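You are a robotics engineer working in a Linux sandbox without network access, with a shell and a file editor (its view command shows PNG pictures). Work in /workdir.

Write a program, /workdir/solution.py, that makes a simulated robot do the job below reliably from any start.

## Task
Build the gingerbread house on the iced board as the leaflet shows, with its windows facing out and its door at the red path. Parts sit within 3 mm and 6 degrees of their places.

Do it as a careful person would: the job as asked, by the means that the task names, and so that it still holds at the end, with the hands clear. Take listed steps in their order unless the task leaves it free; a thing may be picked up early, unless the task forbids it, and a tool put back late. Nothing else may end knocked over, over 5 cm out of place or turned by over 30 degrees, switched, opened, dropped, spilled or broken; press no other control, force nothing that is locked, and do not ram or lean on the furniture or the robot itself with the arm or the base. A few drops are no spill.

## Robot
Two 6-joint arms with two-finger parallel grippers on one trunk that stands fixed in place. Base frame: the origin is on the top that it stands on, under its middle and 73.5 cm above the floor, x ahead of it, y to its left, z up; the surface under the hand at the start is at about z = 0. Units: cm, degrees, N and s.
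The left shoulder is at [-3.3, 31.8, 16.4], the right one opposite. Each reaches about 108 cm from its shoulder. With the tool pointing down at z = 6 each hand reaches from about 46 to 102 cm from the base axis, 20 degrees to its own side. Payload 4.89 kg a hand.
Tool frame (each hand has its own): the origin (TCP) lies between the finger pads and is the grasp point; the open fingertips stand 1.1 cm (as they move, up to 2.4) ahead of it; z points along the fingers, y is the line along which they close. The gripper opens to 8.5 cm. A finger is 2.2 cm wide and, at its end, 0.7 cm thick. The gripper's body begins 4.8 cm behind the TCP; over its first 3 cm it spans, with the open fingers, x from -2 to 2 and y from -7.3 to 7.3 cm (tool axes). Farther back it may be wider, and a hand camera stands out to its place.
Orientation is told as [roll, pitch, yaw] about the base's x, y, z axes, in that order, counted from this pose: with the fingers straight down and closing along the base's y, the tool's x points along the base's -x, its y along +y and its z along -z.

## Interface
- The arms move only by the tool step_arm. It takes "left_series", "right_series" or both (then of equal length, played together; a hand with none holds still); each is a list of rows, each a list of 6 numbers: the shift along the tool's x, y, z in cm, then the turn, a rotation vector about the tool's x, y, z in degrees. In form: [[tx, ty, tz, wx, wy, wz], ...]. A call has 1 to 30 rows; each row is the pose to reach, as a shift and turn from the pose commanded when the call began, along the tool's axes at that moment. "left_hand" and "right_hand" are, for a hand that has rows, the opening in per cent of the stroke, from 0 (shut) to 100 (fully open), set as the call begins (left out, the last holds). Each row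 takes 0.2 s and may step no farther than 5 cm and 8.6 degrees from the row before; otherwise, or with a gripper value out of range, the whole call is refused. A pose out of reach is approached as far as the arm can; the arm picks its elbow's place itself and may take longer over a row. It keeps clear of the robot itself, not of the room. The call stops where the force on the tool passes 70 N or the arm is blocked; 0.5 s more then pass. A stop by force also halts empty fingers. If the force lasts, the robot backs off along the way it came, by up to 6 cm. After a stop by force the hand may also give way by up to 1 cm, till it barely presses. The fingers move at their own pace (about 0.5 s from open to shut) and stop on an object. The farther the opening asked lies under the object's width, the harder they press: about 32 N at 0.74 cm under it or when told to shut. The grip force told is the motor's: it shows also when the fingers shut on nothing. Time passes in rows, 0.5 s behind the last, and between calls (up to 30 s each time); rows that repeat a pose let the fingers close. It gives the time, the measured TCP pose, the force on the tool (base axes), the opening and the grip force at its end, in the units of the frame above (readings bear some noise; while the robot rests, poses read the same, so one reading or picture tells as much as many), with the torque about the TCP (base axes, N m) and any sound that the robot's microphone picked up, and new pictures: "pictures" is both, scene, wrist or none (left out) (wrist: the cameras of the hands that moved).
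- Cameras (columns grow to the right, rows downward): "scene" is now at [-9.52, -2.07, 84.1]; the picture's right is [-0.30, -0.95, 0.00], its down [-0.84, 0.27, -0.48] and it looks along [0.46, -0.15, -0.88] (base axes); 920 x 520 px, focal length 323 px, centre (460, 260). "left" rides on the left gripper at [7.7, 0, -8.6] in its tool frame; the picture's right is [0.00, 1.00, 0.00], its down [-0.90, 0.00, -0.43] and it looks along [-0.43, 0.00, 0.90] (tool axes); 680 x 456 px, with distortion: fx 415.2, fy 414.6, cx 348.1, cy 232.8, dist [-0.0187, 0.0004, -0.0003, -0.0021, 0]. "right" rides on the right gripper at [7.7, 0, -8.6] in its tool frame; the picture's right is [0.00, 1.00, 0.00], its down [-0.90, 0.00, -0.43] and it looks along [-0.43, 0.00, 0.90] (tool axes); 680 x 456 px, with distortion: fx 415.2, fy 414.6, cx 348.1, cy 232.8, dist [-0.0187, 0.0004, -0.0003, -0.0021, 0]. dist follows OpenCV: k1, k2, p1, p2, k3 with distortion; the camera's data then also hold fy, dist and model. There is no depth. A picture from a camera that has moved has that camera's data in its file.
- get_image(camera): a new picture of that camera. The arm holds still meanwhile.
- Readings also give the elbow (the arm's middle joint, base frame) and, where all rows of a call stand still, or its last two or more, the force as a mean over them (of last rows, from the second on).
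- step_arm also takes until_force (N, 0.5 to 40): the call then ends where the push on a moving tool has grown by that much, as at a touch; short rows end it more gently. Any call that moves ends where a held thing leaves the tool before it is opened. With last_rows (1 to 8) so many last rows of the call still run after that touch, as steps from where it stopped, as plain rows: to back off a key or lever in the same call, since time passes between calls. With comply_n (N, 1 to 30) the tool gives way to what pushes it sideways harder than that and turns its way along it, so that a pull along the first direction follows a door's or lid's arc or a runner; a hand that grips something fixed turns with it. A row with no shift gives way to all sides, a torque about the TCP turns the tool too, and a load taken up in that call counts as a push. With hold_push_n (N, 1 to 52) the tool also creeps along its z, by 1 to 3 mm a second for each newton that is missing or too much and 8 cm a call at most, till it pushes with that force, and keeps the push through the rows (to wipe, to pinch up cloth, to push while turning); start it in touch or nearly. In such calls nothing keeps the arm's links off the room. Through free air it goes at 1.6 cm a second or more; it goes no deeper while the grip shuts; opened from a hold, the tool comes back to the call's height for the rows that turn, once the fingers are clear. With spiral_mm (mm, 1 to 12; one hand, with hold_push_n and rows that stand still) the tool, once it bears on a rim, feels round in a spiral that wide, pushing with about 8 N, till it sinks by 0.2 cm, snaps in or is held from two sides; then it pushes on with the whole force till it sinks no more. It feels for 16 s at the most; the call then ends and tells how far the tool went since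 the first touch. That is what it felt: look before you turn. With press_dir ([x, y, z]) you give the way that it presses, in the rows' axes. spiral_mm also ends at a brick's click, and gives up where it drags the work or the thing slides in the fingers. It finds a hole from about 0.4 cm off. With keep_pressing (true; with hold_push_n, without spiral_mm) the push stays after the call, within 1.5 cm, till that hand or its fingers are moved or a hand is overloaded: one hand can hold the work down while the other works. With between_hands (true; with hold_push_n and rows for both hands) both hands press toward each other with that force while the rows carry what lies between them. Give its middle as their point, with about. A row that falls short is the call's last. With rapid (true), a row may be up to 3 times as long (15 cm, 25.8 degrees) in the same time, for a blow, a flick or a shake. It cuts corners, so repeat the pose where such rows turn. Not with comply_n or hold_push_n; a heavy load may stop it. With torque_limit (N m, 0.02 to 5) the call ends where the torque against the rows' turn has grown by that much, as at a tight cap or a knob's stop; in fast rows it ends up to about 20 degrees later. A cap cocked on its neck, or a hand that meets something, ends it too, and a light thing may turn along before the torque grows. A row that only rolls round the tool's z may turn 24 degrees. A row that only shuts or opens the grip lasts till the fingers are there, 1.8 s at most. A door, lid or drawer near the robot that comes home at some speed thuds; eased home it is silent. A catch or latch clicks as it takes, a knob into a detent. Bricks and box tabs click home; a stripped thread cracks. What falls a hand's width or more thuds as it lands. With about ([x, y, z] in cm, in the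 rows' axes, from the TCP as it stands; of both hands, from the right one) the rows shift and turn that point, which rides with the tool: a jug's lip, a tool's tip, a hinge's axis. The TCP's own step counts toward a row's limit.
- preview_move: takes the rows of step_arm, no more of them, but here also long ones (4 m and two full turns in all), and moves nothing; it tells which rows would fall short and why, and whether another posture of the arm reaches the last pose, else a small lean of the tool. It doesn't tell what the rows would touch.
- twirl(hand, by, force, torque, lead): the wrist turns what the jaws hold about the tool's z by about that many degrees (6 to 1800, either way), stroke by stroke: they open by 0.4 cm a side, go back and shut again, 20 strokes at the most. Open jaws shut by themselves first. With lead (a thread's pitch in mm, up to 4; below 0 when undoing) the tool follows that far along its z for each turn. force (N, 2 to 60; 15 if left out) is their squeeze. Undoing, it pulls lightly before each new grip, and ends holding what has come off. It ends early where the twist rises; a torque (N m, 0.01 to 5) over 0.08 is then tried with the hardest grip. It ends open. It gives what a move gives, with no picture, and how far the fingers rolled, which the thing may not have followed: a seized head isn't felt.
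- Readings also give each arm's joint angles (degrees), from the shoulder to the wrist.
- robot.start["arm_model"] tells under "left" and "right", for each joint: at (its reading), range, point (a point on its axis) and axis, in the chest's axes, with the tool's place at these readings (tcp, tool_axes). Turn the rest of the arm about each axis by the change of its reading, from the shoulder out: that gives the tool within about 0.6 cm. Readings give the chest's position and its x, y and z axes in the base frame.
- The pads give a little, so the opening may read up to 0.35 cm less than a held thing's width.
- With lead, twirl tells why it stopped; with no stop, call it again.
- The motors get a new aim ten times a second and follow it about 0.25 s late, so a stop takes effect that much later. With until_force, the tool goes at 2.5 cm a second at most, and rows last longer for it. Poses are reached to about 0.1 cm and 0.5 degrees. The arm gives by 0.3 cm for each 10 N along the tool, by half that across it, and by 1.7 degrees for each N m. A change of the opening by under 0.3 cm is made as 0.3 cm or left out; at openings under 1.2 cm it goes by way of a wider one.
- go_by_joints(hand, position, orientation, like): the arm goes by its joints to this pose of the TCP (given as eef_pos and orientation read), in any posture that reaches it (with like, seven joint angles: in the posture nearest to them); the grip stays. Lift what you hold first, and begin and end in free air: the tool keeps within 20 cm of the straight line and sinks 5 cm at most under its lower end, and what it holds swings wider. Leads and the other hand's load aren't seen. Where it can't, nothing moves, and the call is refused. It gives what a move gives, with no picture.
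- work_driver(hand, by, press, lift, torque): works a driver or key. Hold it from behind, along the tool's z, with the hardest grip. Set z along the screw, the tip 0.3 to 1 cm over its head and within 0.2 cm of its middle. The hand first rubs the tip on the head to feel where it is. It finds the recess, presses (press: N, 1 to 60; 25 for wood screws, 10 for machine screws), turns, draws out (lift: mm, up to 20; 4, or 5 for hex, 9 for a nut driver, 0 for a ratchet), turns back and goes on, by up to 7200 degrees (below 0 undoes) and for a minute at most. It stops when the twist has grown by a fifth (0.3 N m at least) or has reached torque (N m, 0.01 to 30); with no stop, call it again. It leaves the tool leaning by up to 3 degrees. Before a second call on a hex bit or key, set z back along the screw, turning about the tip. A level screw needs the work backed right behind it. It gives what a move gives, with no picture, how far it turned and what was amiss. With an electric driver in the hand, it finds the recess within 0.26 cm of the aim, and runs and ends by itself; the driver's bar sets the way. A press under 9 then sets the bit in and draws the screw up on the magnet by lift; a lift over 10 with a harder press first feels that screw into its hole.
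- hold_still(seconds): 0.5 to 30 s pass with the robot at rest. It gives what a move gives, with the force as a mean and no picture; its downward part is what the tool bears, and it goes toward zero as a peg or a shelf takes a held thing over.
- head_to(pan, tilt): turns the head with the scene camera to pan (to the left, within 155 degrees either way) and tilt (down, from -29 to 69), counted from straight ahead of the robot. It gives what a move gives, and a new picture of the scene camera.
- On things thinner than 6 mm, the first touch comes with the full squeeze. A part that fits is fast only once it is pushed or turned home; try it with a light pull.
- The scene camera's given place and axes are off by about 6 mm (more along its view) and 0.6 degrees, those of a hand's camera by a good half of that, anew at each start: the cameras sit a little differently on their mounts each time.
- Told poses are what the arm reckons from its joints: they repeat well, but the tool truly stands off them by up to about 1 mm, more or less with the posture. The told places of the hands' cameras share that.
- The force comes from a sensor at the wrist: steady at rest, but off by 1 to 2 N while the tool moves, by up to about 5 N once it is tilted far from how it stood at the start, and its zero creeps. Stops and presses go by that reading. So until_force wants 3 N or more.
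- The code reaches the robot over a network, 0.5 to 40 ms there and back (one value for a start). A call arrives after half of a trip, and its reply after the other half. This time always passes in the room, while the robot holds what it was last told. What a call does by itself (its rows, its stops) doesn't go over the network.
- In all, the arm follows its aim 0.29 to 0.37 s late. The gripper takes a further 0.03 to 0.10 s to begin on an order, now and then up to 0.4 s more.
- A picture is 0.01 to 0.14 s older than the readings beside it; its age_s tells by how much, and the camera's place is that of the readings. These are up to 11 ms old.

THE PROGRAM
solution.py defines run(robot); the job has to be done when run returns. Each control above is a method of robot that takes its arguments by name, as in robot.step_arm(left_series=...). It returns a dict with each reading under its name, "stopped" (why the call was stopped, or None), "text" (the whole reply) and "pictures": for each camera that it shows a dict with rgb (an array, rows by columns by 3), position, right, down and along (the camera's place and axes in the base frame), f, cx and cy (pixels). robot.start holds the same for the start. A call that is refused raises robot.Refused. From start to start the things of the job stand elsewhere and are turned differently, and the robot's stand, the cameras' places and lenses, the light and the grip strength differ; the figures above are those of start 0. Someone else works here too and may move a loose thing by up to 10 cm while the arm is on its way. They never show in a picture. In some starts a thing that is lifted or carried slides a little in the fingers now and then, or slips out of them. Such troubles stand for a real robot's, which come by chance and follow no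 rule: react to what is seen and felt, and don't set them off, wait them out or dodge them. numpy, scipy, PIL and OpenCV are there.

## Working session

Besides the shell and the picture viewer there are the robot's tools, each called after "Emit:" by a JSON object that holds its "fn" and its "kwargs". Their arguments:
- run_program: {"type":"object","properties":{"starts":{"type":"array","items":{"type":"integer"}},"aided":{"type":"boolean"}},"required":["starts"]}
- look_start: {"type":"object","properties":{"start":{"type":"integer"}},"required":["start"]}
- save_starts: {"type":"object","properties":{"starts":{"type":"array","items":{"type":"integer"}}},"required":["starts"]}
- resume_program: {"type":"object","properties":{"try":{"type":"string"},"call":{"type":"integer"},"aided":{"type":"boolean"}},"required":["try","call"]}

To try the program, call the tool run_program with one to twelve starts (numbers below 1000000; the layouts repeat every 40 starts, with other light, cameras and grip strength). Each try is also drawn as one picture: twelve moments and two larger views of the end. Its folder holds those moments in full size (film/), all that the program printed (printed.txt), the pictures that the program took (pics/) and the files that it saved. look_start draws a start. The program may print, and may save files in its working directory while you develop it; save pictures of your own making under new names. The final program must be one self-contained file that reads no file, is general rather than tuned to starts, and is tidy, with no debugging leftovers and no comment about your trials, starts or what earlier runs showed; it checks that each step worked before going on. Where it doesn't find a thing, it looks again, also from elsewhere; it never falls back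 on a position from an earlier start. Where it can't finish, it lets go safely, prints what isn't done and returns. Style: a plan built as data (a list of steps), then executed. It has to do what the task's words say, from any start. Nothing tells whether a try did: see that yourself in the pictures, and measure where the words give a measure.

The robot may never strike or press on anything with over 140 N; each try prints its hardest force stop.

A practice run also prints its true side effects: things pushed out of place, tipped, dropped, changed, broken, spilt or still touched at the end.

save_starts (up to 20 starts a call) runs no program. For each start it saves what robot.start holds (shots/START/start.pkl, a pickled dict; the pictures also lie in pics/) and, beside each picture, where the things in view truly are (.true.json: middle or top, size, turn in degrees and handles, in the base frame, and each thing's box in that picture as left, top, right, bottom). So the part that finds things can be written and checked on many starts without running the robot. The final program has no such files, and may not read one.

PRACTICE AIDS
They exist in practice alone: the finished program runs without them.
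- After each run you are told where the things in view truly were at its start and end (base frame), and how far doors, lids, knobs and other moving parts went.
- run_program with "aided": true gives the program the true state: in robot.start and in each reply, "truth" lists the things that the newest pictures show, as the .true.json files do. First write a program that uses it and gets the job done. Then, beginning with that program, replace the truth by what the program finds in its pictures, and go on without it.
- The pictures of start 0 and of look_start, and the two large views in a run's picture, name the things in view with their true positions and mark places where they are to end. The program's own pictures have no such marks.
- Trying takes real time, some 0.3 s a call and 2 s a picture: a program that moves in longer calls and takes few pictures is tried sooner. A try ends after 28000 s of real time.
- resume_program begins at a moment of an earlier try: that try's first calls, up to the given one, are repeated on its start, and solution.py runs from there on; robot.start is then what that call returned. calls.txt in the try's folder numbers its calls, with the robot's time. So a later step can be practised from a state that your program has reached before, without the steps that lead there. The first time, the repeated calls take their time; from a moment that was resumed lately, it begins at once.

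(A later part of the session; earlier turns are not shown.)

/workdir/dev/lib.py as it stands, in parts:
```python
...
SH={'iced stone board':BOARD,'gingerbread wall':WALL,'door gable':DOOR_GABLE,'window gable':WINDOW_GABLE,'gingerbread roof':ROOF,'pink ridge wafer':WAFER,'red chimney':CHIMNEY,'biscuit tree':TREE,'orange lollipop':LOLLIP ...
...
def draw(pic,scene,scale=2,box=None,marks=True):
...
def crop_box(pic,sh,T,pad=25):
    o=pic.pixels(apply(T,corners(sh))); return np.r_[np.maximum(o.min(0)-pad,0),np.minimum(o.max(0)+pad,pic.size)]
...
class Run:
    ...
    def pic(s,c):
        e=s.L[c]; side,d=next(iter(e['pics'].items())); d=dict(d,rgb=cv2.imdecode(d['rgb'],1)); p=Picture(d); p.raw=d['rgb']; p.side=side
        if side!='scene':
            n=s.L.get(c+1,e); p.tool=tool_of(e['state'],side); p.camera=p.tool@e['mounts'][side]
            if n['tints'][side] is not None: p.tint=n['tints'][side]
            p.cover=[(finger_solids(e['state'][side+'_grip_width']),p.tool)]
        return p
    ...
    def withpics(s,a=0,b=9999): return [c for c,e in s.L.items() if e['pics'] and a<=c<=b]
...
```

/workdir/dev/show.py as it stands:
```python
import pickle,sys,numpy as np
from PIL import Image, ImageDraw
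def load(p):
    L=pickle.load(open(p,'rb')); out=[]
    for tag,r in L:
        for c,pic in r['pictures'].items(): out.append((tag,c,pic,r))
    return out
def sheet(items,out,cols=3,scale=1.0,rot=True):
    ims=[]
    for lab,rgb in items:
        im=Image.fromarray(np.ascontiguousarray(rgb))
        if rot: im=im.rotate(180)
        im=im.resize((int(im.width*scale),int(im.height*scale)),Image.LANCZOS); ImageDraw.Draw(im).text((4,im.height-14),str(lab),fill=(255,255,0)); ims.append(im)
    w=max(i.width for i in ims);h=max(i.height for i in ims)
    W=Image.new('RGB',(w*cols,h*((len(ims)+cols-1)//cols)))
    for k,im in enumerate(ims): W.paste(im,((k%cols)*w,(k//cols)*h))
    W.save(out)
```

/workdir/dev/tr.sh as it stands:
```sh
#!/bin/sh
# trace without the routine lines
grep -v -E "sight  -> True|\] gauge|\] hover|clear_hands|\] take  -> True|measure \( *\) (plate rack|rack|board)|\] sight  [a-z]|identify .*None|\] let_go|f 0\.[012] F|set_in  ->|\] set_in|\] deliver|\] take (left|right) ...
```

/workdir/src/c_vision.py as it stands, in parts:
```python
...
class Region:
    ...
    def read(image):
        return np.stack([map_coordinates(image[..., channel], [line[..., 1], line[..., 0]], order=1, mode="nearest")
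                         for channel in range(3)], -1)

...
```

View /workdir/runs/034_start9/film.png

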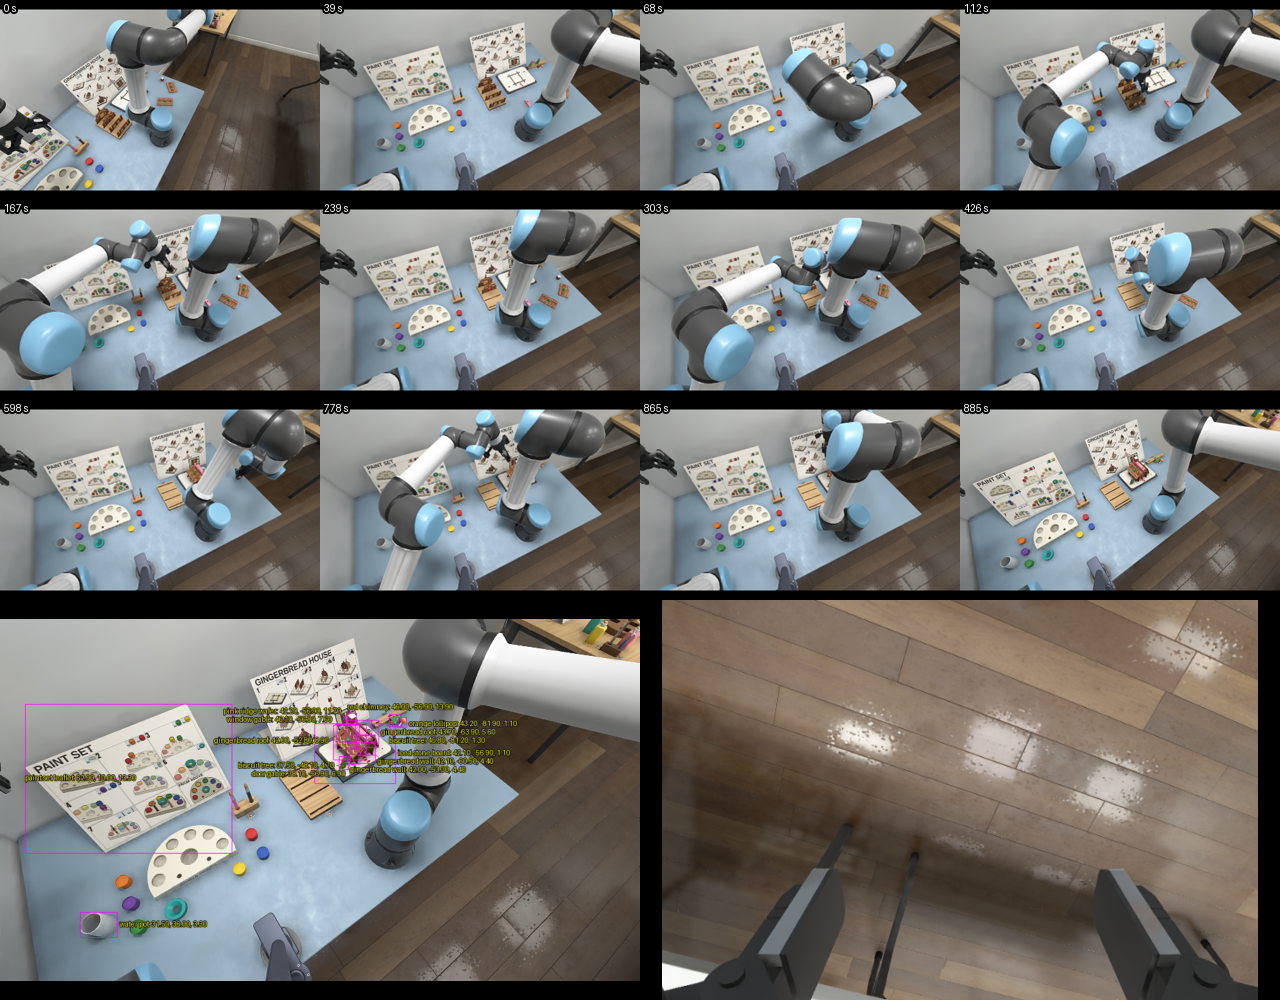

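```bash
cd /workdir && dev/tr.sh 034_start9 170 | sed -n 253,300p | cut -c1-170; dev/tr.sh 034_start9 170 | sed -n 338,358p; cat dev/see.py | head -30
```

```text
[234 677s] do right tree
[234 677s] choose right tree -> (Move(0.66 right tree <48.52,-80.44,0.41 h-90.1 t0.2> grasp0.6<0.00,0.00,5.95 h-0.0 t0.0> to tree<45.22,-65.92,1.41 h-89.3 t0.1>)) 
[238 692s] tree -> (<48.52,-80.49,0.39 h-90.1 t0.1> 0.69) 
[239 695s] tree -> (<48.50,-80.40,0.38 h-90.0 t0.1> 0.51) 
[240 698s] tree -> (<48.47,-80.39,0.39 h-90.1 t0.2> 0.56) 
[243 702s] . right w 0.59 f 8.0 F [0.9, 0.3, -0.1] z 6.38 
[244 704s] TRUE [ 0.06 -0.03 0.02] yaw -90.0 tilt 0 vs <48.46,-80.34,4.52 h-90.5 t0.2>
[245 706s] TRUE [ 0.09 0.03 -0.05] yaw -89.0 tilt 1 vs <45.13,-65.94,5.05 h-89.2 t0.4>
[247 713s] TRUE [ 0.08 0.04 -0.06] yaw -89.0 tilt 1 vs <45.14,-65.95,5.04 h-89.2 t0.4>
[247 713s] trace -> (<45.14,-66.01,5.03 h-89.2 t0.3> 0.69) 
[248 714s] TRUE [ 0.13 0.04 -0.04] yaw -89.0 tilt 0 vs <45.23,-65.95,5.16 h-89.2 t0.4>
[249 719s] . right w 0.59 f 7.5 F [0.7, 0.6, -0.3] z 8.0 touch
[249 719s] TRUE [0.07 0.01 0.01] yaw -90.0 tilt 1 vs <45.23,-65.92,2.01 h-89.7 t0.3>
[250 720s] TRUE [ 0.06 0.01 -0. ] yaw -90.0 tilt 1 vs <45.23,-65.93,2.10 h-89.7 t0.3>
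[250 720s] lower right tree <45.23,-65.94,1.38 h-89.5 t0.1> [-0. -0. 1.] .. -> 0.72 
[251 723s] TRUE [ 0.08 -0.05 0.01] yaw -90.0 tilt 1 vs <45.27,-65.91,5.11 h-89.7 t0.3>
[253 725s] TRUE [ 0.08 -0.06 0.01] yaw -90.0 tilt 1 vs <45.26,-65.91,5.11 h-89.7 t0.3>
[253 725s] trace -> (<45.26,-66.40,5.09 h-89.7 t0.3> 0.74) 
[254 726s] TRUE [-0.34 -0.01 -0.02] yaw -90.0 tilt 0 vs <45.17,-65.96,5.08 h-89.7 t0.5>
[255 732s] . right w 0.59 f 7.8 F [0.2, 0.3, -0.1] z 8.06 touch
[255 732s] TRUE [-0.41 0.06 -0.04] yaw -89.0 tilt 1 vs <45.26,-65.89,2.05 h-89.2 t0.4>
[256 733s] TRUE [-0.41 0.05 -0.04] yaw -89.0 tilt 1 vs <45.25,-65.89,2.15 h-89.2 t0.4>
[256 733s] lower right tree <45.23,-65.94,1.38 h-89.5 t0.1> [-0. -0. 1.] .. -> 0.78 
[257 735s] TRUE [-0.36 0.03 -0.08] yaw -90.0 tilt 0 vs <45.24,-65.95,5.11 h-89.6 t0.2>
[259 738s] TRUE [-0.36 0.03 0.01] yaw -90.0 tilt 0 vs <45.24,-65.95,5.10 h-89.6 t0.2>
[259 738s] trace -> (<45.25,-66.69,5.25 h-89.6 t8.8> 0.87) 
[260 740s] TRUE [-0.58 -0.01 0.07] yaw -90.0 tilt 9 vs <45.19,-65.90,5.08 h-89.6 t0.1>
[261 741s] . right w 0.59 f 6.7 F [0.2, -0.1, -0.9] z 10.96 touch
[261 741s] TRUE [-0.64 0.05 0.09] yaw -90.0 tilt 11 vs <45.25,-65.86,4.99 h-89.6 t0.1>
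[262 742s] TRUE [-0.65 0.05 0.09] yaw -90.0 tilt 11 vs <45.25,-65.87,5.09 h-89.6 t0.1>
[262 742s] lower right tree <45.22,-65.82,1.38 h-89.5 t0.1> [-0. -0. 1.] .. -> 3.71 
[263 743s] TRUE [-0.58 -0.03 0.08] yaw -90.0 tilt 11 vs <45.18,-65.77,5.08 h-89.5 t0.3>
[265 746s] TRUE [-0.58 -0.03 0.08] yaw -90.0 tilt 11 vs <45.18,-65.77,5.08 h-89.6 t0.3>
[265 746s] trace -> (<45.18,-65.79,5.05 h-89.6 t0.5> 0.68) 
[266 747s] TRUE [-0.63 0.01 0.07] yaw -90.0 tilt 11 vs <45.31,-66.03,5.17 h-89.6 t0.0>
[267 748s] . right w 0.59 f 7.1 F [0.3, 0.3, -0.9] z 10.75 touch
[267 748s] TRUE [-0.66 -0.01 0.05] yaw -90.0 tilt 12 vs <45.19,-66.06,4.74 h-89.6 t0.0>
[268 749s] TRUE [-0.69 -0.03 0.02] yaw -90.0 tilt 12 vs <45.17,-66.08,4.91 h-89.6 t0.0>
[268 749s] lower right tree <45.23,-66.06,1.38 h-89.5 t0.1> [-0. -0. 1.] .. -> 3.54 
[269 750s] TRUE [-0.71 -0.03 -0.01] yaw -90.0 tilt 12 vs <45.17,-66.10,5.08 h-89.6 t0.1>
[271 752s] TRUE [-0.69 -0.03 -0.01] yaw -90.0 tilt 12 vs <45.17,-66.08,5.08 h-89.6 t0.0>
[271 752s] trace -> (<45.17,-66.12,6.66 h-89.6 t0.0> 0.73) 
[272 754s] TRUE [-0.38 -0. 1.52] yaw -89.0 tilt 28 vs <45.41,-66.12,5.35 h-89.1 t0.2>
[273 756s] . right w 0.59 f 7.4 F [1.2, -1.3, -0.4] z 9.32 touch
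[273 756s] TRUE [-0.28 0. 1.35] yaw -90.0 tilt 43 vs <45.41,-65.88,4.89 h-89.5 t0.3>
[274 756s] TRUE [-0.33 -0.03 1.4 ] yaw -90.0 tilt 43 vs <45.38,-65.84,5.03 h-89.5 t0.3>
[274 756s] lower right tree <45.35,-65.94,1.38 h-89.5 t0.1> [-0. -0. 1.] .. -> 3.66 
[275 757s] TRUE [-0.34 -0.01 1.33] yaw -90.0 tilt 43 vs <45.30,-65.84,5.06 h-89.5 t0.3>
[304 802s] TRUE [-1.11 -0.02 -1.49] yaw -90.0 tilt 45 vs <44.98,-65.97,2.26 h-89.6 t0.1>
[304 802s] lower right tree <44.98,-65.95,1.38 h-89.5 t0.1> [-0. -0. 1.] .. -> 0.88 
[305 805s] TRUE [-1.12 0.02 -1.5 ] yaw -90.0 tilt 45 vs <44.92,-65.97,5.05 h-89.6 t0.1>
[306 806s] TRUE [-1.13 -0.01 -1.5 ] yaw -90.0 tilt 45 vs <44.99,-65.89,5.15 h-89.6 t0.1>
[306 806s] SETBACK in set_in the tree does not go in
[306 806s] do right tree
[308 813s] TRUE [-1.06 -0.01 -1.45] yaw -90.0 tilt 45 vs <48.52,-80.34,4.51 h-90.0 t0.3>
[309 814s] TRUE [-1.1 0. -1.45] yaw -90.0 tilt 45 vs <48.63,-80.38,4.61 h-90.1 t0.3>
[310 821s] . right w 0.59 f 7.7 F [0.3, 0.6, -0.3] z 8.21 
[310 821s] TRUE [-1.13 0. -1.51] yaw -90.0 tilt 46 vs <48.48,-80.38,0.83 h-90.1 t0.3>
[311 823s] . right w 0.59 f 7.5 F [-0.2, 0.6, -0.5] z 7.73 
[311 823s] TRUE [-1.13 -0.01 -1.49] yaw -90.0 tilt 46 vs <48.47,-80.38,0.35 h-90.1 t0.3>
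[311 823s] lower right tree <48.53,-80.38,0.39 h-90.1 t0.0> [-0. 0. 1.] .. -> -0.03 
[313 826s] tree -> (<48.53,-80.38,0.37 h-90.2 t0.3> 0.06) 
[313 826s] tree -> (<48.53,-80.38,0.37 h-90.2 t0.3> 0.06) 
[313 826s] sits () tree -> False 
[313 826s] retrieve tree
[319 847s] seek -> (<45.34,-77.94,1.01 h-170.3 t85.7> 0.45) cpu5.3
[319 847s] NOTED tree <45.34,-77.94,1.01 h-170.3 t85.7> askew True depth 0.0 (array([0. , 0. , 0.05]), 9.0, 86)
[319 847s] inspect 
[325 872s] tree -> (<37.57,-48.02,1.41 h-89.0 t0.5> 0.77) 
# see.py run [o] calls...   (o: overlay the model)
exec(open('/workdir/dev/lib.py').read())
R=Run(sys.argv[1]); a=sys.argv[2:]; over=a[0]=='o'; a=a[over:]; C=[]
for x in a: C+=R.withpics(*map(int,x.split('-'))) if '-' in x else [int(x)]
C=[c for c in C if R.L[c]["pics"]]; ims=[]
for c in C:
    p=R.pic(c); im=draw(p,R.scene(c),1) if over else p.raw
    ims.append((f"{c} {p.side} {'/'.join(R.L[c]['stack'][-2:])}",im if p.side=='scene' else im[::-1,::-1]))
n=len(ims); sheet(ims,'/tmp/a.png',2 if n<=4 else 3 if n<=9 else 4,1.2 if n<=2 else 1 if n<=4 else .8 if n<=9 else .62,False)
```

```bash
cd /workdir && cat dev/zoom.py; python dev/zoom.py tree 034_start9:246,247,252,253,258,259; sed -n '/^def crests/,/^def insight/p' src/c_vision.py; sed -n '/^def insight/,/^class /p' src/c_vision.py | head -30
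```

```text
# zoom.py name run:call ... : crops round the held (or named) part, with the model's edges after that call
exec(open('/workdir/dev/lib.py').read())
ims=[]
for x in sys.argv[2:]:
    run,c=x.split(':'); R=Run(run); 
    for c in map(int,c.split(',')):
        p=R.pic(c); n=min(k for k in R.L if k>c and not (R.L[k]['pics'] and k==c+1 and R.L[k]['stack']==R.L[c]['stack']))
        th=[t for t in R.L[c]['things'] if sys.argv[1] in t[0]]; th=[t for t in th if t[2] in('left','right')] or th
        name,T,h=th[0]; sh=SH[name]; box=crop_box(p,sh,T,30); s=min(380/(box[2:]-box[:2]).max(),6)
        im=draw(p,[(sh,T)],s,box); ims.append((f'{run[4:]} {c} {p.side}',im))
sheet(ims,'/tmp/a.png',4,1,False)
def crests(picture):
    """For each pixel, how much it lies on the crest of an edge, by the edge's normal: the terms xx, 2 xy and yy."""
    smooth = cv2.GaussianBlur(picture.rgb, (0, 0), 0.7)
    across, down = (cv2.Sobel(smooth, -1, *order, scale=1 / 8) for order in ((1, 0), (0, 1)))
    terms = np.dstack([(across ** 2).sum(2), 2 * (across * down).sum(2), (down ** 2).sum(2)])
    return terms / np.maximum(cv2.dilate(terms[..., 0] + terms[..., 2], np.ones((5, 5))), 16)[..., None]


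def trace(shape, pictures, place, pivot, reach, others):
    """Follows a small part by trying its edges, whatever their colours, at every shift and turn within reach.

    The reach is a row about the pivot. Gives the best pose, and from 0 to 1 how well the pictures bear it out.
    """
    rest, images, steps = inverse(pivot) @ place, [crests(each) for each in pictures], np.repeat([0.1, 1.7], 3)
    expected = max(20, sum(len(borders(each, shape, place, others, True)[0]) for each in pictures))

    def rate(middle, counts, scale, blur):
        rows = middle + scale * steps * list(product(*(range(-count, count + 1) for count in counts)))
        axes = Rotation.from_rotvec(rows[:, 3:], degrees=True).as_matrix().transpose(0, 2, 1)
        hits = [np.zeros((len(rows), 0))]
        for picture, image in zip(pictures, images):
            points, _, normals, _, _ = borders(picture, shape, pivot @ from_row(middle) @ rest, others, True)
            if len(points):
                pixels = picture.pixels(apply(pivot, apply(rest, points) @ axes + rows[:, None, :3]))
                terms = cv2.remap(cv2.GaussianBlur(image, (0, 0), blur), np.float32(pixels), None, cv2.INTER_LINEAR)
                hits.append((terms * normals[:, [0, 0, 1]] * normals[:, [0, 1, 1]]).sum(2))
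        shares = np.hstack(hits).sum(1) / max(np.hstack(hits).shape[1], 0.8 * expected)
        return rows, expected * shares - np.minimum((rows / steps) ** 2, 2).sum(1), shares

    def refine(row):
        for count, scale, blur in ((3, 0.4, 1.0), (2, 0.15, 0.6)):
            rows, marks, shares = rate(row, count * (np.array(reach) > 0), scale, blur)
            row = rows[marks.argmax()]
        return marks.max(), pivot @ from_row(row) @ rest, min(1.0, 1.5 * shares[marks.argmax()])

    rows, marks, _ = rate(np.zeros(6), (reach / steps).astype(int), 1, 1.5)
    found = [refine(np.zeros(6))]
    for _ in range(6):
        found.append(refine(rows[marks.argmax()]))
        marks[(np.abs(rows - rows[marks.argmax()]) < 2.5 * steps).all(1)] = -np.inf
    return max(found, key=lambda each: each[0])[1:]

def insight(picture, shape, place, pinch, others):
def insight(picture, shape, place, pinch, others):
    """How much this view would tell about each way in which a held part can slide between the pads, as a matrix."""
    points, pixels, normals, _, _ = borders(picture, shape, place, others, shape in SMALL)
    reach = np.linalg.norm(apply(inverse(pinch) @ place, corners(shape)), axis=1).max()
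    slides = [pinch @ slide @ inverse(pinch) @ place for slide in (shift(x=0.3), shift(z=0.3), turn(Y, 20 / reach))]
    slopes = np.array([((picture.pixels(apply(slid, points)) - pixels) * normals).sum(1) for slid in slides])
    return slopes @ slopes.T / (4 + 0.15 * len(points))


# ------------------------------------------------------ parts that have fallen

def surface(shape, count=220):
    """Points over the shape, their colours, and their outward directions, each as long as its area."""
    low, high = corners(shape).min(0), corners(shape).max(0)
    size, found = high - low, []
    cells = np.ceil(size / np.sqrt(2 * size @ np.roll(size, 1) / count))
    for axis, sign in product(range(3), (1, -1)):
        counts, outward = np.where(np.arange(3) == axis, 1, cells), sign * np.eye(3)[axis]
        eye = (low + high) / 2 + 500 * outward
        rays = unit(low + size * list(product(*((np.arange(n) + 0.5) / n for n in counts))) - eye)
        depth, colour, owner = cast_rays(eye, rays, [(shape.solids, np.eye(4))])
        area = np.prod(size / counts) / size[axis]
        found += [(eye + ray * way, tone, area * outward)
                  for ray, way, tone in zip(rays[owner == 0], depth[owner == 0], colour[owner == 0])]
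    return map(np.array, zip(*found))


def block_distance(points, low, high):
    """How far points lie outside a box; below 0 inside it."""
    out = np.maximum(low - points, points - high)
```

View /tmp/a.png

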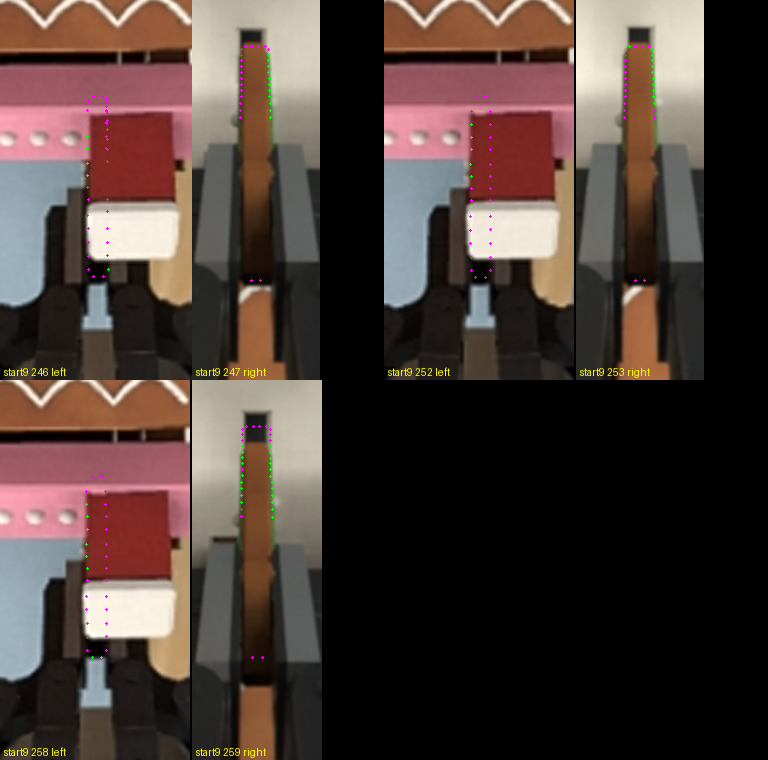

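```bash
cd /workdir && dev/tr.sh 034_start7 160 | awk '/do lollipop/{f=1} f' | grep -v -E "^\[[0-9]+ [0-9]+s\] \. .* f [0-9.]+ F .* z [0-9.]+ *$" | awk 'NR<=62 || /SETBACK|NOTED|choose|lower|sits/' | cut -c1-165 | head -100
```

```text
[269 786s] do lollipop
[269 786s] choose lollipop -> (Move(5.08 right lollipop <16.25,-49.22,1.11 h-165.1 t85.4> grasp2.2<-0.95,1.55,-0.14 h44.9 t86.5> to lollipop<22.18,-54.28,1.10 h
[272 799s] lollipop -> (<16.29,-49.23,1.11 h-164.1 t84.8> 0.95) 
[273 802s] lollipop -> (<16.28,-49.23,1.11 h-164.2 t84.9> 0.90) 
[274 805s] lollipop -> (<16.06,-49.53,1.11 h-165.3 t85.5> 0.47) 
[283 817s] SETBACK in take the fingers found no hold on the lollipop
[283 817s] do lollipop
[283 817s] retrieve lollipop
[290 841s] trace -> (<13.88,-50.08,1.17 h-147.4 t89.2> 0.68) cpu3.3
[290 841s] seek -> (<13.88,-50.08,1.17 h-147.4 t89.2> 0.54) cpu7.8
[290 841s] NOTED lollipop <13.88,-50.08,1.17 h-147.4 t89.2> askew True depth 0.0 (array([-0.01, -0.05, -0.1 ]), 35.0, 90)
[290 841s] inspect 
[296 875s] tree -> (<39.51,-48.23,1.39 h-88.4 t0.2> 0.86) 
[296 875s] tree -> (<39.51,-48.24,1.39 h-88.5 t0.2> 0.90) 
[296 875s] tree -> (<39.51,-48.23,1.39 h-88.5 t0.2> 0.89) 
[296 875s] tree -> (<39.51,-48.23,1.39 h-88.4 t0.2> 0.00) 
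[296 875s] tree -> (<39.51,-48.23,1.39 h-88.4 t0.3> 0.81) 
[296 875s] sits ( ) tree -> True 
[296 875s] tree -> (<31.44,-30.46,1.45 h-87.6 t0.6> 0.81) 
[296 875s] tree -> (<31.43,-30.48,1.45 h-87.6 t0.7> 0.79) 
[296 875s] tree -> (<31.42,-30.46,1.45 h-87.6 t0.5> 0.82) 
[296 875s] tree -> (<31.44,-30.46,1.45 h-87.6 t0.6> 0.88) 
[296 875s] tree -> (<31.44,-30.46,1.45 h-87.6 t0.6> 0.00) 
[296 875s] sits ( ) tree -> True 
[296 875s] chimney -> (<40.30,-39.23,12.50 h-88.0 t0.6> 0.92) 
[296 875s] chimney -> (<40.30,-39.23,12.49 h-88.0 t0.6> 0.99) 
[296 875s] chimney -> (<40.30,-39.23,12.50 h-88.0 t0.7> 0.96) 
[296 875s] chimney -> (<40.30,-39.24,12.50 h-88.0 t0.6> 0.89) 
[296 875s] chimney -> (<40.31,-39.23,12.50 h-88.0 t0.6> 0.88) 
[296 875s] sits ( ) chimney -> True 
[296 875s] choose lollipop -> (Move(5.08 right lollipop <13.88,-50.08,1.17 h-145.8 t89.2> grasp2.2<-0.48,1.48,-0.96 h65.0 t47.8> to lollipop<22.18,-54.28,1.10 h
[299 885s] lollipop -> (<13.88,-50.12,1.14 h-145.6 t89.7> 0.74) 
[299 885s] lollipop -> (<13.89,-50.14,1.16 h-145.6 t89.8> 0.72) 
[300 888s] lollipop -> (<13.92,-50.14,1.18 h-145.7 t89.7> 0.74) 
[300 888s] lollipop -> (<13.93,-50.15,1.20 h-145.6 t89.5> 0.70) 
[301 892s] lollipop -> (<13.92,-50.13,1.19 h-145.7 t89.7> 0.72) 
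[301 892s] lollipop -> (<13.95,-50.12,1.24 h-145.9 t89.8> 0.73) 
[305 897s] TRUE [0.04 0.02 0.16] yaw 35.0 tilt 90 vs <13.89,-50.13,4.18 h-145.7 t89.7>
[305 897s] lay_down right lollipop lollipop<22.18,-54.28,1.10 h135.0 t85.0>
[306 900s] TRUE [-0.04 -0.01 0.16] yaw -70.0 tilt 95 vs <22.16,-54.33,4.10 h134.8 t85.1>
[307 906s] . right w 2.22 f 13.5 F [0.4, -2.0, 3.1] z 2.77 touch
[307 906s] TRUE [-0.03 0.08 0.07] yaw -71.0 tilt 96 vs <22.18,-54.25,1.22 h134.9 t84.6>
[308 907s] TRUE [-0.05 0.05 0.05] yaw -71.0 tilt 96 vs <22.22,-54.23,1.31 h134.9 t84.6>
[308 907s] lower right lollipop <22.18,-54.28,1.10 h135.0 t85.0> [0. 0. 1.] .. -> 0.21 
[312 913s] do lollipop
[312 913s] choose lollipop -> (Move(2.68 right lollipop <22.18,-54.28,1.10 h135.0 t85.0> grasp2.2<-0.34,1.81,0.43 h-135.0 t69.2> to lollipop<30.76,-48.06,5.66 h
[314 920s] lollipop -> (<22.17,-54.24,1.10 h134.2 t83.6> 0.16) 
[314 920s] identify whole -> (<22.02,-54.56,1.11 h153.0 t85.0> 0.21) 
[314 920s] relocate lollipop
[316 924s] lollipop -> (<22.23,-54.50,1.10 h139.6 t89.2> 0.42) 
[316 924s] identify whole -> (<21.95,-54.55,1.10 h146.6 t85.0> 0.27) 
[316 924s] SETBACK in relocate something is not where it was
[316 924s] do lollipop
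[316 924s] retrieve lollipop
[322 948s] trace -> (<22.13,-54.57,1.22 h-32.0 t78.5> 0.80) cpu3.3
[322 948s] seek -> (<22.13,-54.57,1.22 h-32.0 t78.5> 0.57) cpu8.4
[322 948s] NOTED lollipop <22.13,-54.57,1.22 h-32.0 t78.5> askew True depth 0.0 (array([-0.04, -0.04, -0.09]), 5.0, 78)
[322 948s] inspect 
[331 1000s] tree -> (<39.57,-48.27,1.39 h-87.6 t0.3> 0.85) 
[331 1000s] tree -> (<39.57,-48.26,1.39 h-87.6 t0.3> 0.87) 
[331 1000s] tree -> (<39.57,-48.27,1.39 h-87.6 t0.3> 0.42) 
[331 1000s] tree -> (<39.57,-48.27,1.39 h-87.5 t0.3> 0.81) 
[331 1000s] sits ( ) tree -> True 
[331 1000s] sits ( ) tree -> True 
[331 1000s] sits ( ) chimney -> True 
[331 1000s] choose lollipop -> (Move(3.77 right lollipop <22.13,-54.57,1.22 h137.7 t78.5> grasp2.2<-0.34,1.81,0.43 h45.0 t69.2> to lollipop<30.82,-48.10,5.67 h1
[347 1046s] lower right lollipop <30.85,-48.09,5.71 h152.2 t0.1> [ 0. -0. 1.] .. -> 0.77 
[353 1058s] lower right lollipop <30.85,-48.09,5.71 h152.2 t0.1> [ 0. -0. 1.] .. -> 0.84 
[359 1070s] lower right lollipop <30.90,-47.98,5.71 h152.2 t0.1> [ 0. -0. 1.] .. -> 0.85 
[365 1082s] lower right lollipop <30.80,-48.20,5.71 h152.2 t0.1> [ 0. -0. 1.] .. -> 0.86 
[371 1094s] lower right lollipop <30.96,-48.14,5.71 h152.2 t0.1> [ 0. -0. 1.] .. -> 0.75 
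[377 1106s] lower right lollipop <30.74,-48.04,5.71 h152.2 t0.1> [ 0. -0. 1.] .. -> 0.83 
[383 1118s] lower right lollipop <30.95,-47.87,5.71 h152.2 t0.1> [ 0. -0. 1.] .. -> 0.84 
[389 1130s] lower right lollipop <30.74,-48.32,5.71 h152.2 t0.1> [ 0. -0. 1.] .. -> 0.94 
[395 1143s] lower right lollipop <31.07,-48.20,5.71 h152.2 t0.1> [ 0. -0. 1.] .. -> 0.76 
[401 1156s] lower right lollipop <30.62,-47.99,5.71 h152.2 t0.1> [ 0. -0. 1.] .. -> 0.76 
[403 1159s] SETBACK in set_in the lollipop does not go in
[408 1179s] lower right lollipop <28.19,-60.26,1.10 h0.0 t85.0> [0. 0. 1.] .. -> 0.20 
[412 1185s] choose lollipop -> (Move(0.93 right lollipop <28.19,-60.26,1.10 h0.0 t85.0> grasp2.2<0.00,1.55,0.90 h90.0 t45.0> to lollipop<30.85,-48.09,5.71 h167.
[416 1195s] choose lollipop -> (Move(1.02 right lollipop <28.53,-59.68,1.11 h-11.7 t85.0> grasp2.2<0.00,1.55,0.90 h90.0 t45.0> to lollipop<30.85,-48.09,5.71 h16
[420 1207s] choose lollipop -> (Move(0.94 right lollipop <28.56,-59.63,1.09 h-13.4 t82.8> grasp2.2<0.00,1.55,0.90 h90.0 t45.0> to lollipop<30.85,-48.09,5.71 h16
[421 1215s] choose lollipop -> (Move(0.92 right lollipop <28.53,-59.60,1.10 h-13.5 t85.2> grasp2.2<0.00,1.55,0.90 h90.0 t45.0> to lollipop<30.85,-48.09,5.71 h16
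[424 1224s] choose lollipop -> (Move(0.93 right lollipop <28.58,-59.64,1.10 h-13.6 t81.7> grasp2.2<0.00,1.55,0.90 h90.0 t45.0> to lollipop<30.85,-48.09,5.71 h16
[425 1231s] choose lollipop -> (Move(0.93 right lollipop <28.55,-59.62,1.10 h-13.5 t85.2> grasp2.2<0.00,1.55,0.90 h90.0 t45.0> to lollipop<30.85,-48.09,5.71 h16
[428 1240s] choose lollipop -> (Move(0.94 right lollipop <28.55,-59.62,1.10 h-13.7 t82.7> grasp2.2<0.00,1.55,0.90 h90.0 t45.0> to lollipop<30.85,-48.09,5.71 h16
[442 1286s] lower right lollipop <30.78,-48.02,5.70 h167.0 t0.1> [-0. 0. 1.] .. -> 0.80 
[448 1299s] lower right lollipop <30.78,-48.02,5.70 h167.0 t0.1> [-0. 0. 1.] .. -> 0.20 
[454 1307s] sits ( ) lollipop -> True 
[454 1307s] NOTED lollipop <30.78,-48.02,5.70 h167.0 t0.1> lollipop (array([ 0.02, -0.07, 0.05]), 67.0, 0)
[462 1338s] sits ( ) tree -> True 
[462 1338s] sits ( ) tree -> True 
[462 1338s] sits ( ) chimney -> True 
[462 1338s] sits ( ) lollipop -> True 
```

```bash
cd /workdir && dev/tr.sh 034_start7 160 | awk -F'[][ ]' '$2>=336 && $2<=360 || $2>=404 && $2<=449' | cut -c1-130 | grep -v "do lollipop"; python dev/zoom.py lolli 034_start7:272,273,274,314,342,343,344,350,351,415,419,420
```

```text
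[336 1017s] lollipop -> (<22.09,-54.59,1.19 h137.8 t78.1> 0.84) 
[336 1017s] lollipop -> (<22.08,-54.60,1.22 h137.9 t78.3> 0.89) 
[337 1021s] lollipop -> (<22.09,-54.59,1.21 h137.9 t78.0> 0.80) 
[337 1021s] lollipop -> (<22.08,-54.60,1.24 h138.1 t77.9> 0.77) 
[340 1024s] . right w 2.26 f 14.3 F [-0.6, 0.0, 0.1] z 2.96 
[341 1026s] TRUE [-0.03 -0.02 0.05] yaw 3.0 tilt 78 vs <22.07,-54.60,4.22 h137.8 t77.6>
[342 1032s] TRUE [-0.03 0.03 -0. ] yaw 50.0 tilt 3 vs <30.81,-48.01,9.41 h151.9 t0.2>
[344 1039s] TRUE [-0.01 0.03 -0.01] yaw 50.0 tilt 3 vs <30.82,-48.00,9.42 h151.9 t0.2>
[344 1039s] trace -> (<30.84,-48.02,9.47 h151.6 t0.4> 0.50) 
[345 1040s] TRUE [ 0. 0.1 -0.01] yaw 51.0 tilt 3 vs <30.88,-48.13,9.40 h152.5 t0.1>
[346 1045s] . right w 2.22 f 13.4 F [-0.2, -2.5, 5.6] z 6.8 touch
[346 1045s] TRUE [-0.01 0.16 0.03] yaw 50.0 tilt 4 vs <30.82,-48.09,6.37 h151.9 t0.4>
[347 1046s] TRUE [-0.02 0.13 0.04] yaw 50.0 tilt 4 vs <30.80,-48.09,6.48 h151.9 t0.4>
[347 1046s] lower right lollipop <30.85,-48.09,5.71 h152.2 t0.1> [ 0. -0. 1.] .. -> 0.77 
[348 1049s] TRUE [-0.06 0.05 0.07] yaw 51.0 tilt 3 vs <30.79,-48.09,9.40 h152.4 t0.3>
[350 1051s] TRUE [-0.06 0.05 0.07] yaw 51.0 tilt 3 vs <30.79,-48.09,9.40 h152.4 t0.3>
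[350 1051s] trace -> (<30.84,-48.07,9.47 h152.2 t0.7> 0.50) 
[351 1052s] TRUE [ 0.08 0.1 -0.04] yaw 51.0 tilt 3 vs <30.84,-48.07,9.45 h152.2 t0.3>
[352 1057s] . right w 2.22 f 13.4 F [0.3, -2.9, 5.3] z 6.83 touch
[352 1057s] TRUE [ 0.06 0.08 -0.02] yaw 51.0 tilt 3 vs <30.90,-48.09,6.45 h152.1 t0.3>
[353 1058s] TRUE [0.05 0.11 0.04] yaw 51.0 tilt 3 vs <30.90,-48.07,6.54 h152.1 t0.2>
[353 1058s] lower right lollipop <30.85,-48.09,5.71 h152.2 t0.1> [ 0. -0. 1.] .. -> 0.84 
[354 1061s] TRUE [ 0.1 0.03 -0.02] yaw 51.0 tilt 4 vs <30.89,-48.08,9.40 h152.1 t0.3>
[356 1063s] TRUE [ 0.1 0.02 -0.02] yaw 51.0 tilt 4 vs <30.89,-48.08,9.40 h152.2 t0.4>
[356 1063s] trace -> (<30.89,-48.08,9.41 h152.1 t0.5> 0.50) 
[357 1064s] TRUE [0.1 0.11 0. ] yaw 51.0 tilt 3 vs <30.94,-48.01,9.47 h152.0 t0.3>
[358 1069s] . right w 2.22 f 13.8 F [-0.1, -2.4, 5.2] z 6.84 touch
[358 1069s] TRUE [0.05 0.08 0.03] yaw 51.0 tilt 4 vs <30.80,-47.94,6.46 h152.4 t0.4>
[359 1070s] TRUE [0.04 0.1 0.05] yaw 51.0 tilt 4 vs <30.81,-47.97,6.56 h152.4 t0.5>
[359 1070s] lower right lollipop <30.90,-47.98,5.71 h152.2 t0.1> [ 0. -0. 1.] .. -> 0.85 
[360 1072s] TRUE [ 0.09 0.04 -0.02] yaw 51.0 tilt 3 vs <30.88,-47.97,9.39 h152.0 t0.2>
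[405 1170s] TRUE [ 0.18 0.35 -0.22] yaw 118.0 tilt 102 vs <28.84,-58.80,13.96 h18.1 t89.7>
[406 1172s] TRUE [ 0.18 0.36 -0.2 ] yaw 125.0 tilt 105 vs <28.18,-60.17,4.08 h-0.1 t84.6>
[407 1178s] . right w 2.15 f 11.5 F [0.9, -1.4, 2.3] z 2.64 touch
[407 1178s] TRUE [ 0.16 0.37 -0.21] yaw 126.0 tilt 105 vs <28.18,-60.34,1.20 h-0.1 t85.1>
[408 1179s] TRUE [ 0.15 0.36 -0.22] yaw 126.0 tilt 105 vs <28.20,-60.34,1.30 h-0.1 t85.1>
[408 1179s] lower right lollipop <28.19,-60.26,1.10 h0.0 t85.0> [0. 0. 1.] .. -> 0.20 
[409 1180s] . right w 2.18 f 6.3 F [0.8, -1.0, 1.7] z 2.73 
[412 1185s] choose lollipop -> (Move(0.93 right lollipop <28.19,-60.26,1.10 h0.0 t85.0> grasp2.2<0.00,1.55,0.90 h90.0 t45.0> to lo
[414 1190s] lollipop -> (<28.52,-59.74,1.10 h-0.4 t84.8> 0.24) 
[414 1190s] identify whole -> (<28.52,-59.60,1.12 h-15.5 t85.0> 0.36) 
[414 1190s] relocate lollipop
[416 1195s] lollipop -> (<28.49,-59.69,1.10 h0.4 t84.9> 0.40) 
[416 1195s] identify whole -> (<28.53,-59.68,1.11 h-11.7 t85.0> 0.46) 
[416 1195s] sight -> False cpu1.3
[416 1195s] take -> False cpu1.4
[416 1195s] choose lollipop -> (Move(1.02 right lollipop <28.53,-59.68,1.11 h-11.7 t85.0> grasp2.2<0.00,1.55,0.90 h90.0 t45.0> to 
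[418 1201s] lollipop -> (<28.55,-59.59,1.10 h-13.5 t86.4> 0.54) 
[419 1204s] lollipop -> (<28.56,-59.62,1.11 h-13.6 t83.2> 0.49) 
[420 1207s] lollipop -> (<28.56,-59.63,1.09 h-13.3 t82.8> 0.65) 
[420 1207s] take -> False 
[420 1207s] choose lollipop -> (Move(0.94 right lollipop <28.56,-59.63,1.09 h-13.4 t82.8> grasp2.2<0.00,1.55,0.90 h90.0 t45.0> to 
[421 1215s] lollipop -> (<28.53,-59.60,1.10 h-13.5 t85.2> 0.59) 
[421 1215s] take -> False 
[421 1215s] choose lollipop -> (Move(0.92 right lollipop <28.53,-59.60,1.10 h-13.5 t85.2> grasp2.2<0.00,1.55,0.90 h90.0 t45.0> to 
[422 1217s] lollipop -> (<28.55,-59.59,1.10 h-12.9 t86.4> 0.54) 
[423 1220s] lollipop -> (<28.56,-59.69,1.10 h-13.2 t85.9> 0.51) 
[424 1224s] lollipop -> (<28.58,-59.64,1.10 h-13.5 t81.7> 0.69) 
[424 1224s] take -> False 
[424 1224s] choose lollipop -> (Move(0.93 right lollipop <28.58,-59.64,1.10 h-13.6 t81.7> grasp2.2<0.00,1.55,0.90 h90.0 t45.0> to 
[425 1231s] lollipop -> (<28.55,-59.62,1.10 h-13.5 t85.2> 0.59) 
[425 1231s] take -> False 
[425 1231s] choose lollipop -> (Move(0.93 right lollipop <28.55,-59.62,1.10 h-13.5 t85.2> grasp2.2<0.00,1.55,0.90 h90.0 t45.0> to 
[426 1234s] lollipop -> (<28.55,-59.57,1.10 h-13.2 t86.8> 0.53) 
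[427 1237s] lollipop -> (<28.55,-59.61,1.10 h-13.4 t83.2> 0.49) 
[428 1240s] lollipop -> (<28.55,-59.62,1.10 h-13.6 t82.7> 0.65) 
[428 1240s] take -> False 
[428 1240s] choose lollipop -> (Move(0.94 right lollipop <28.55,-59.62,1.10 h-13.7 t82.7> grasp2.2<0.00,1.55,0.90 h90.0 t45.0> to 
[429 1248s] lollipop -> (<28.55,-59.61,1.10 h-13.3 t85.5> 0.60) 
[430 1251s] lollipop -> (<28.57,-59.70,1.10 h-13.3 t86.4> 0.51) 
[431 1254s] lollipop -> (<28.57,-59.62,1.10 h-13.2 t81.9> 0.70) 
[434 1260s] . right w 2.07 f 7.9 F [0.6, -1.5, 1.0] z 2.76 
[435 1262s] TRUE [-0.15 -0.01 -0.05] yaw -142.0 tilt 78 vs <28.57,-59.64,4.09 h-13.4 t81.8>
[436 1268s] TRUE [-0.12 0.06 -0.02] yaw 43.0 tilt 24 vs <30.89,-50.33,14.90 h140.6 t24.3>
[437 1271s] TRUE [-0.09 0.06 -0.01] yaw 68.0 tilt 4 vs <30.85,-48.06,9.38 h167.3 t0.4>
[439 1277s] TRUE [-0.09 0.06 -0.01] yaw 68.0 tilt 4 vs <30.85,-48.06,9.38 h167.3 t0.4>
[439 1277s] trace -> (<30.84,-48.08,9.49 h167.3 t4.9> 0.56) 
[440 1280s] TRUE [ 0.05 0. -0.01] yaw 67.0 tilt 1 vs <30.80,-48.06,9.38 h167.0 t0.3>
[441 1285s] . right w 2.07 f 7.9 F [0.7, -1.2, 1.9] z 7.28 touch
[441 1285s] TRUE [ 0.08 0.03 -0.01] yaw 67.0 tilt 1 vs <30.76,-48.03,6.39 h166.9 t0.3>
[442 1286s] TRUE [ 0.09 0.03 -0.01] yaw 67.0 tilt 1 vs <30.76,-48.02,6.50 h166.9 t0.3>
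[442 1286s] lower right lollipop <30.78,-48.02,5.70 h167.0 t0.1> [-0. 0. 1.] .. -> 0.80 
[443 1288s] TRUE [ 0.08 0.02 -0.08] yaw 67.0 tilt 0 vs <30.73,-47.99,9.44 h167.0 t0.3>
[445 1290s] TRUE [ 0.07 0.02 -0.09] yaw 67.0 tilt 0 vs <30.73,-48.00,9.43 h167.0 t0.3>
[445 1290s] trace -> (<30.73,-48.01,9.44 h167.0 t0.8> 0.60) 
[446 1292s] TRUE [0.1 0.02 0.01] yaw 67.0 tilt 1 vs <30.74,-48.03,9.42 h166.9 t0.3>
[447 1298s] . right w 2.07 f 7.7 F [0.8, -0.8, 1.7] z 6.71 touch
[447 1298s] TRUE [0.08 0.02 0.03] yaw 67.0 tilt 1 vs <30.82,-48.07,5.82 h166.9 t0.3>
[448 1299s] TRUE [ 0.07 -0.01 0.01] yaw 67.0 tilt 1 vs <30.80,-48.05,5.90 h166.9 t0.2>
[448 1299s] lower right lollipop <30.78,-48.02,5.70 h167.0 t0.1> [-0. 0. 1.] .. -> 0.20 
[449 1300s] . right w 2.07 f 7.3 F [0.5, -1.3, 1.3] z 6.79 Traceback (most recent call last):
  File "/workdir/dev/zoom.py", line 7, in <module>
    p=R.pic(c); n=min(k for k in R.L if k>c and not (R.L[k]['pics'] and k==c+1 and R.L[k]['stack']==R.L[c]['stack']))
  File "<string>", line 43, in pic
StopIteration
```

View /tmp/a.png

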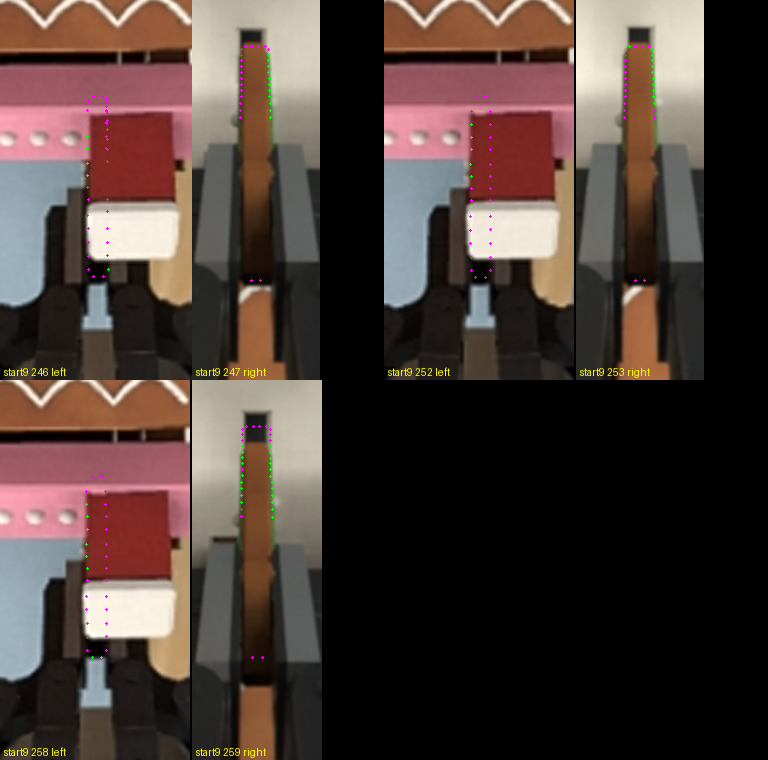

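```bash
cd /workdir && cat > dev/zoom.py <<'E'
# zoom.py name run:call ... : crops round the held (or named) part, with the model's edges
exec(open('/workdir/dev/lib.py').read())
ims=[]
for x in sys.argv[2:]:
    run,c=x.split(':'); R=Run(run)
    for c in [k for y in c.split(',') for k in (R.withpics(*map(int,y.split('-'))) if '-' in y else [int(y)])]:
        if not R.L[c]['pics']: continue
        p=R.pic(c)
        th=[t for t in R.L[c]['things'] if sys.argv[1] in t[0]]; th=[t for t in th if t[2] in('left','right')] or th
        name,T,h=th[0]; sh=SH[name]; box=crop_box(p,sh,T,30); s=min(310/(box[2:]-box[:2]).max(),6)
        im=draw(p,[(sh,T)],s,box); ims.append((f'{run[4:]} {c} {p.side}',im))
sheet(ims,'/tmp/a.png',4,1,False)
E
python dev/zoom.py lolli 034_start7:272-274,314,342-344,414-420
```

```text
(no output)
```

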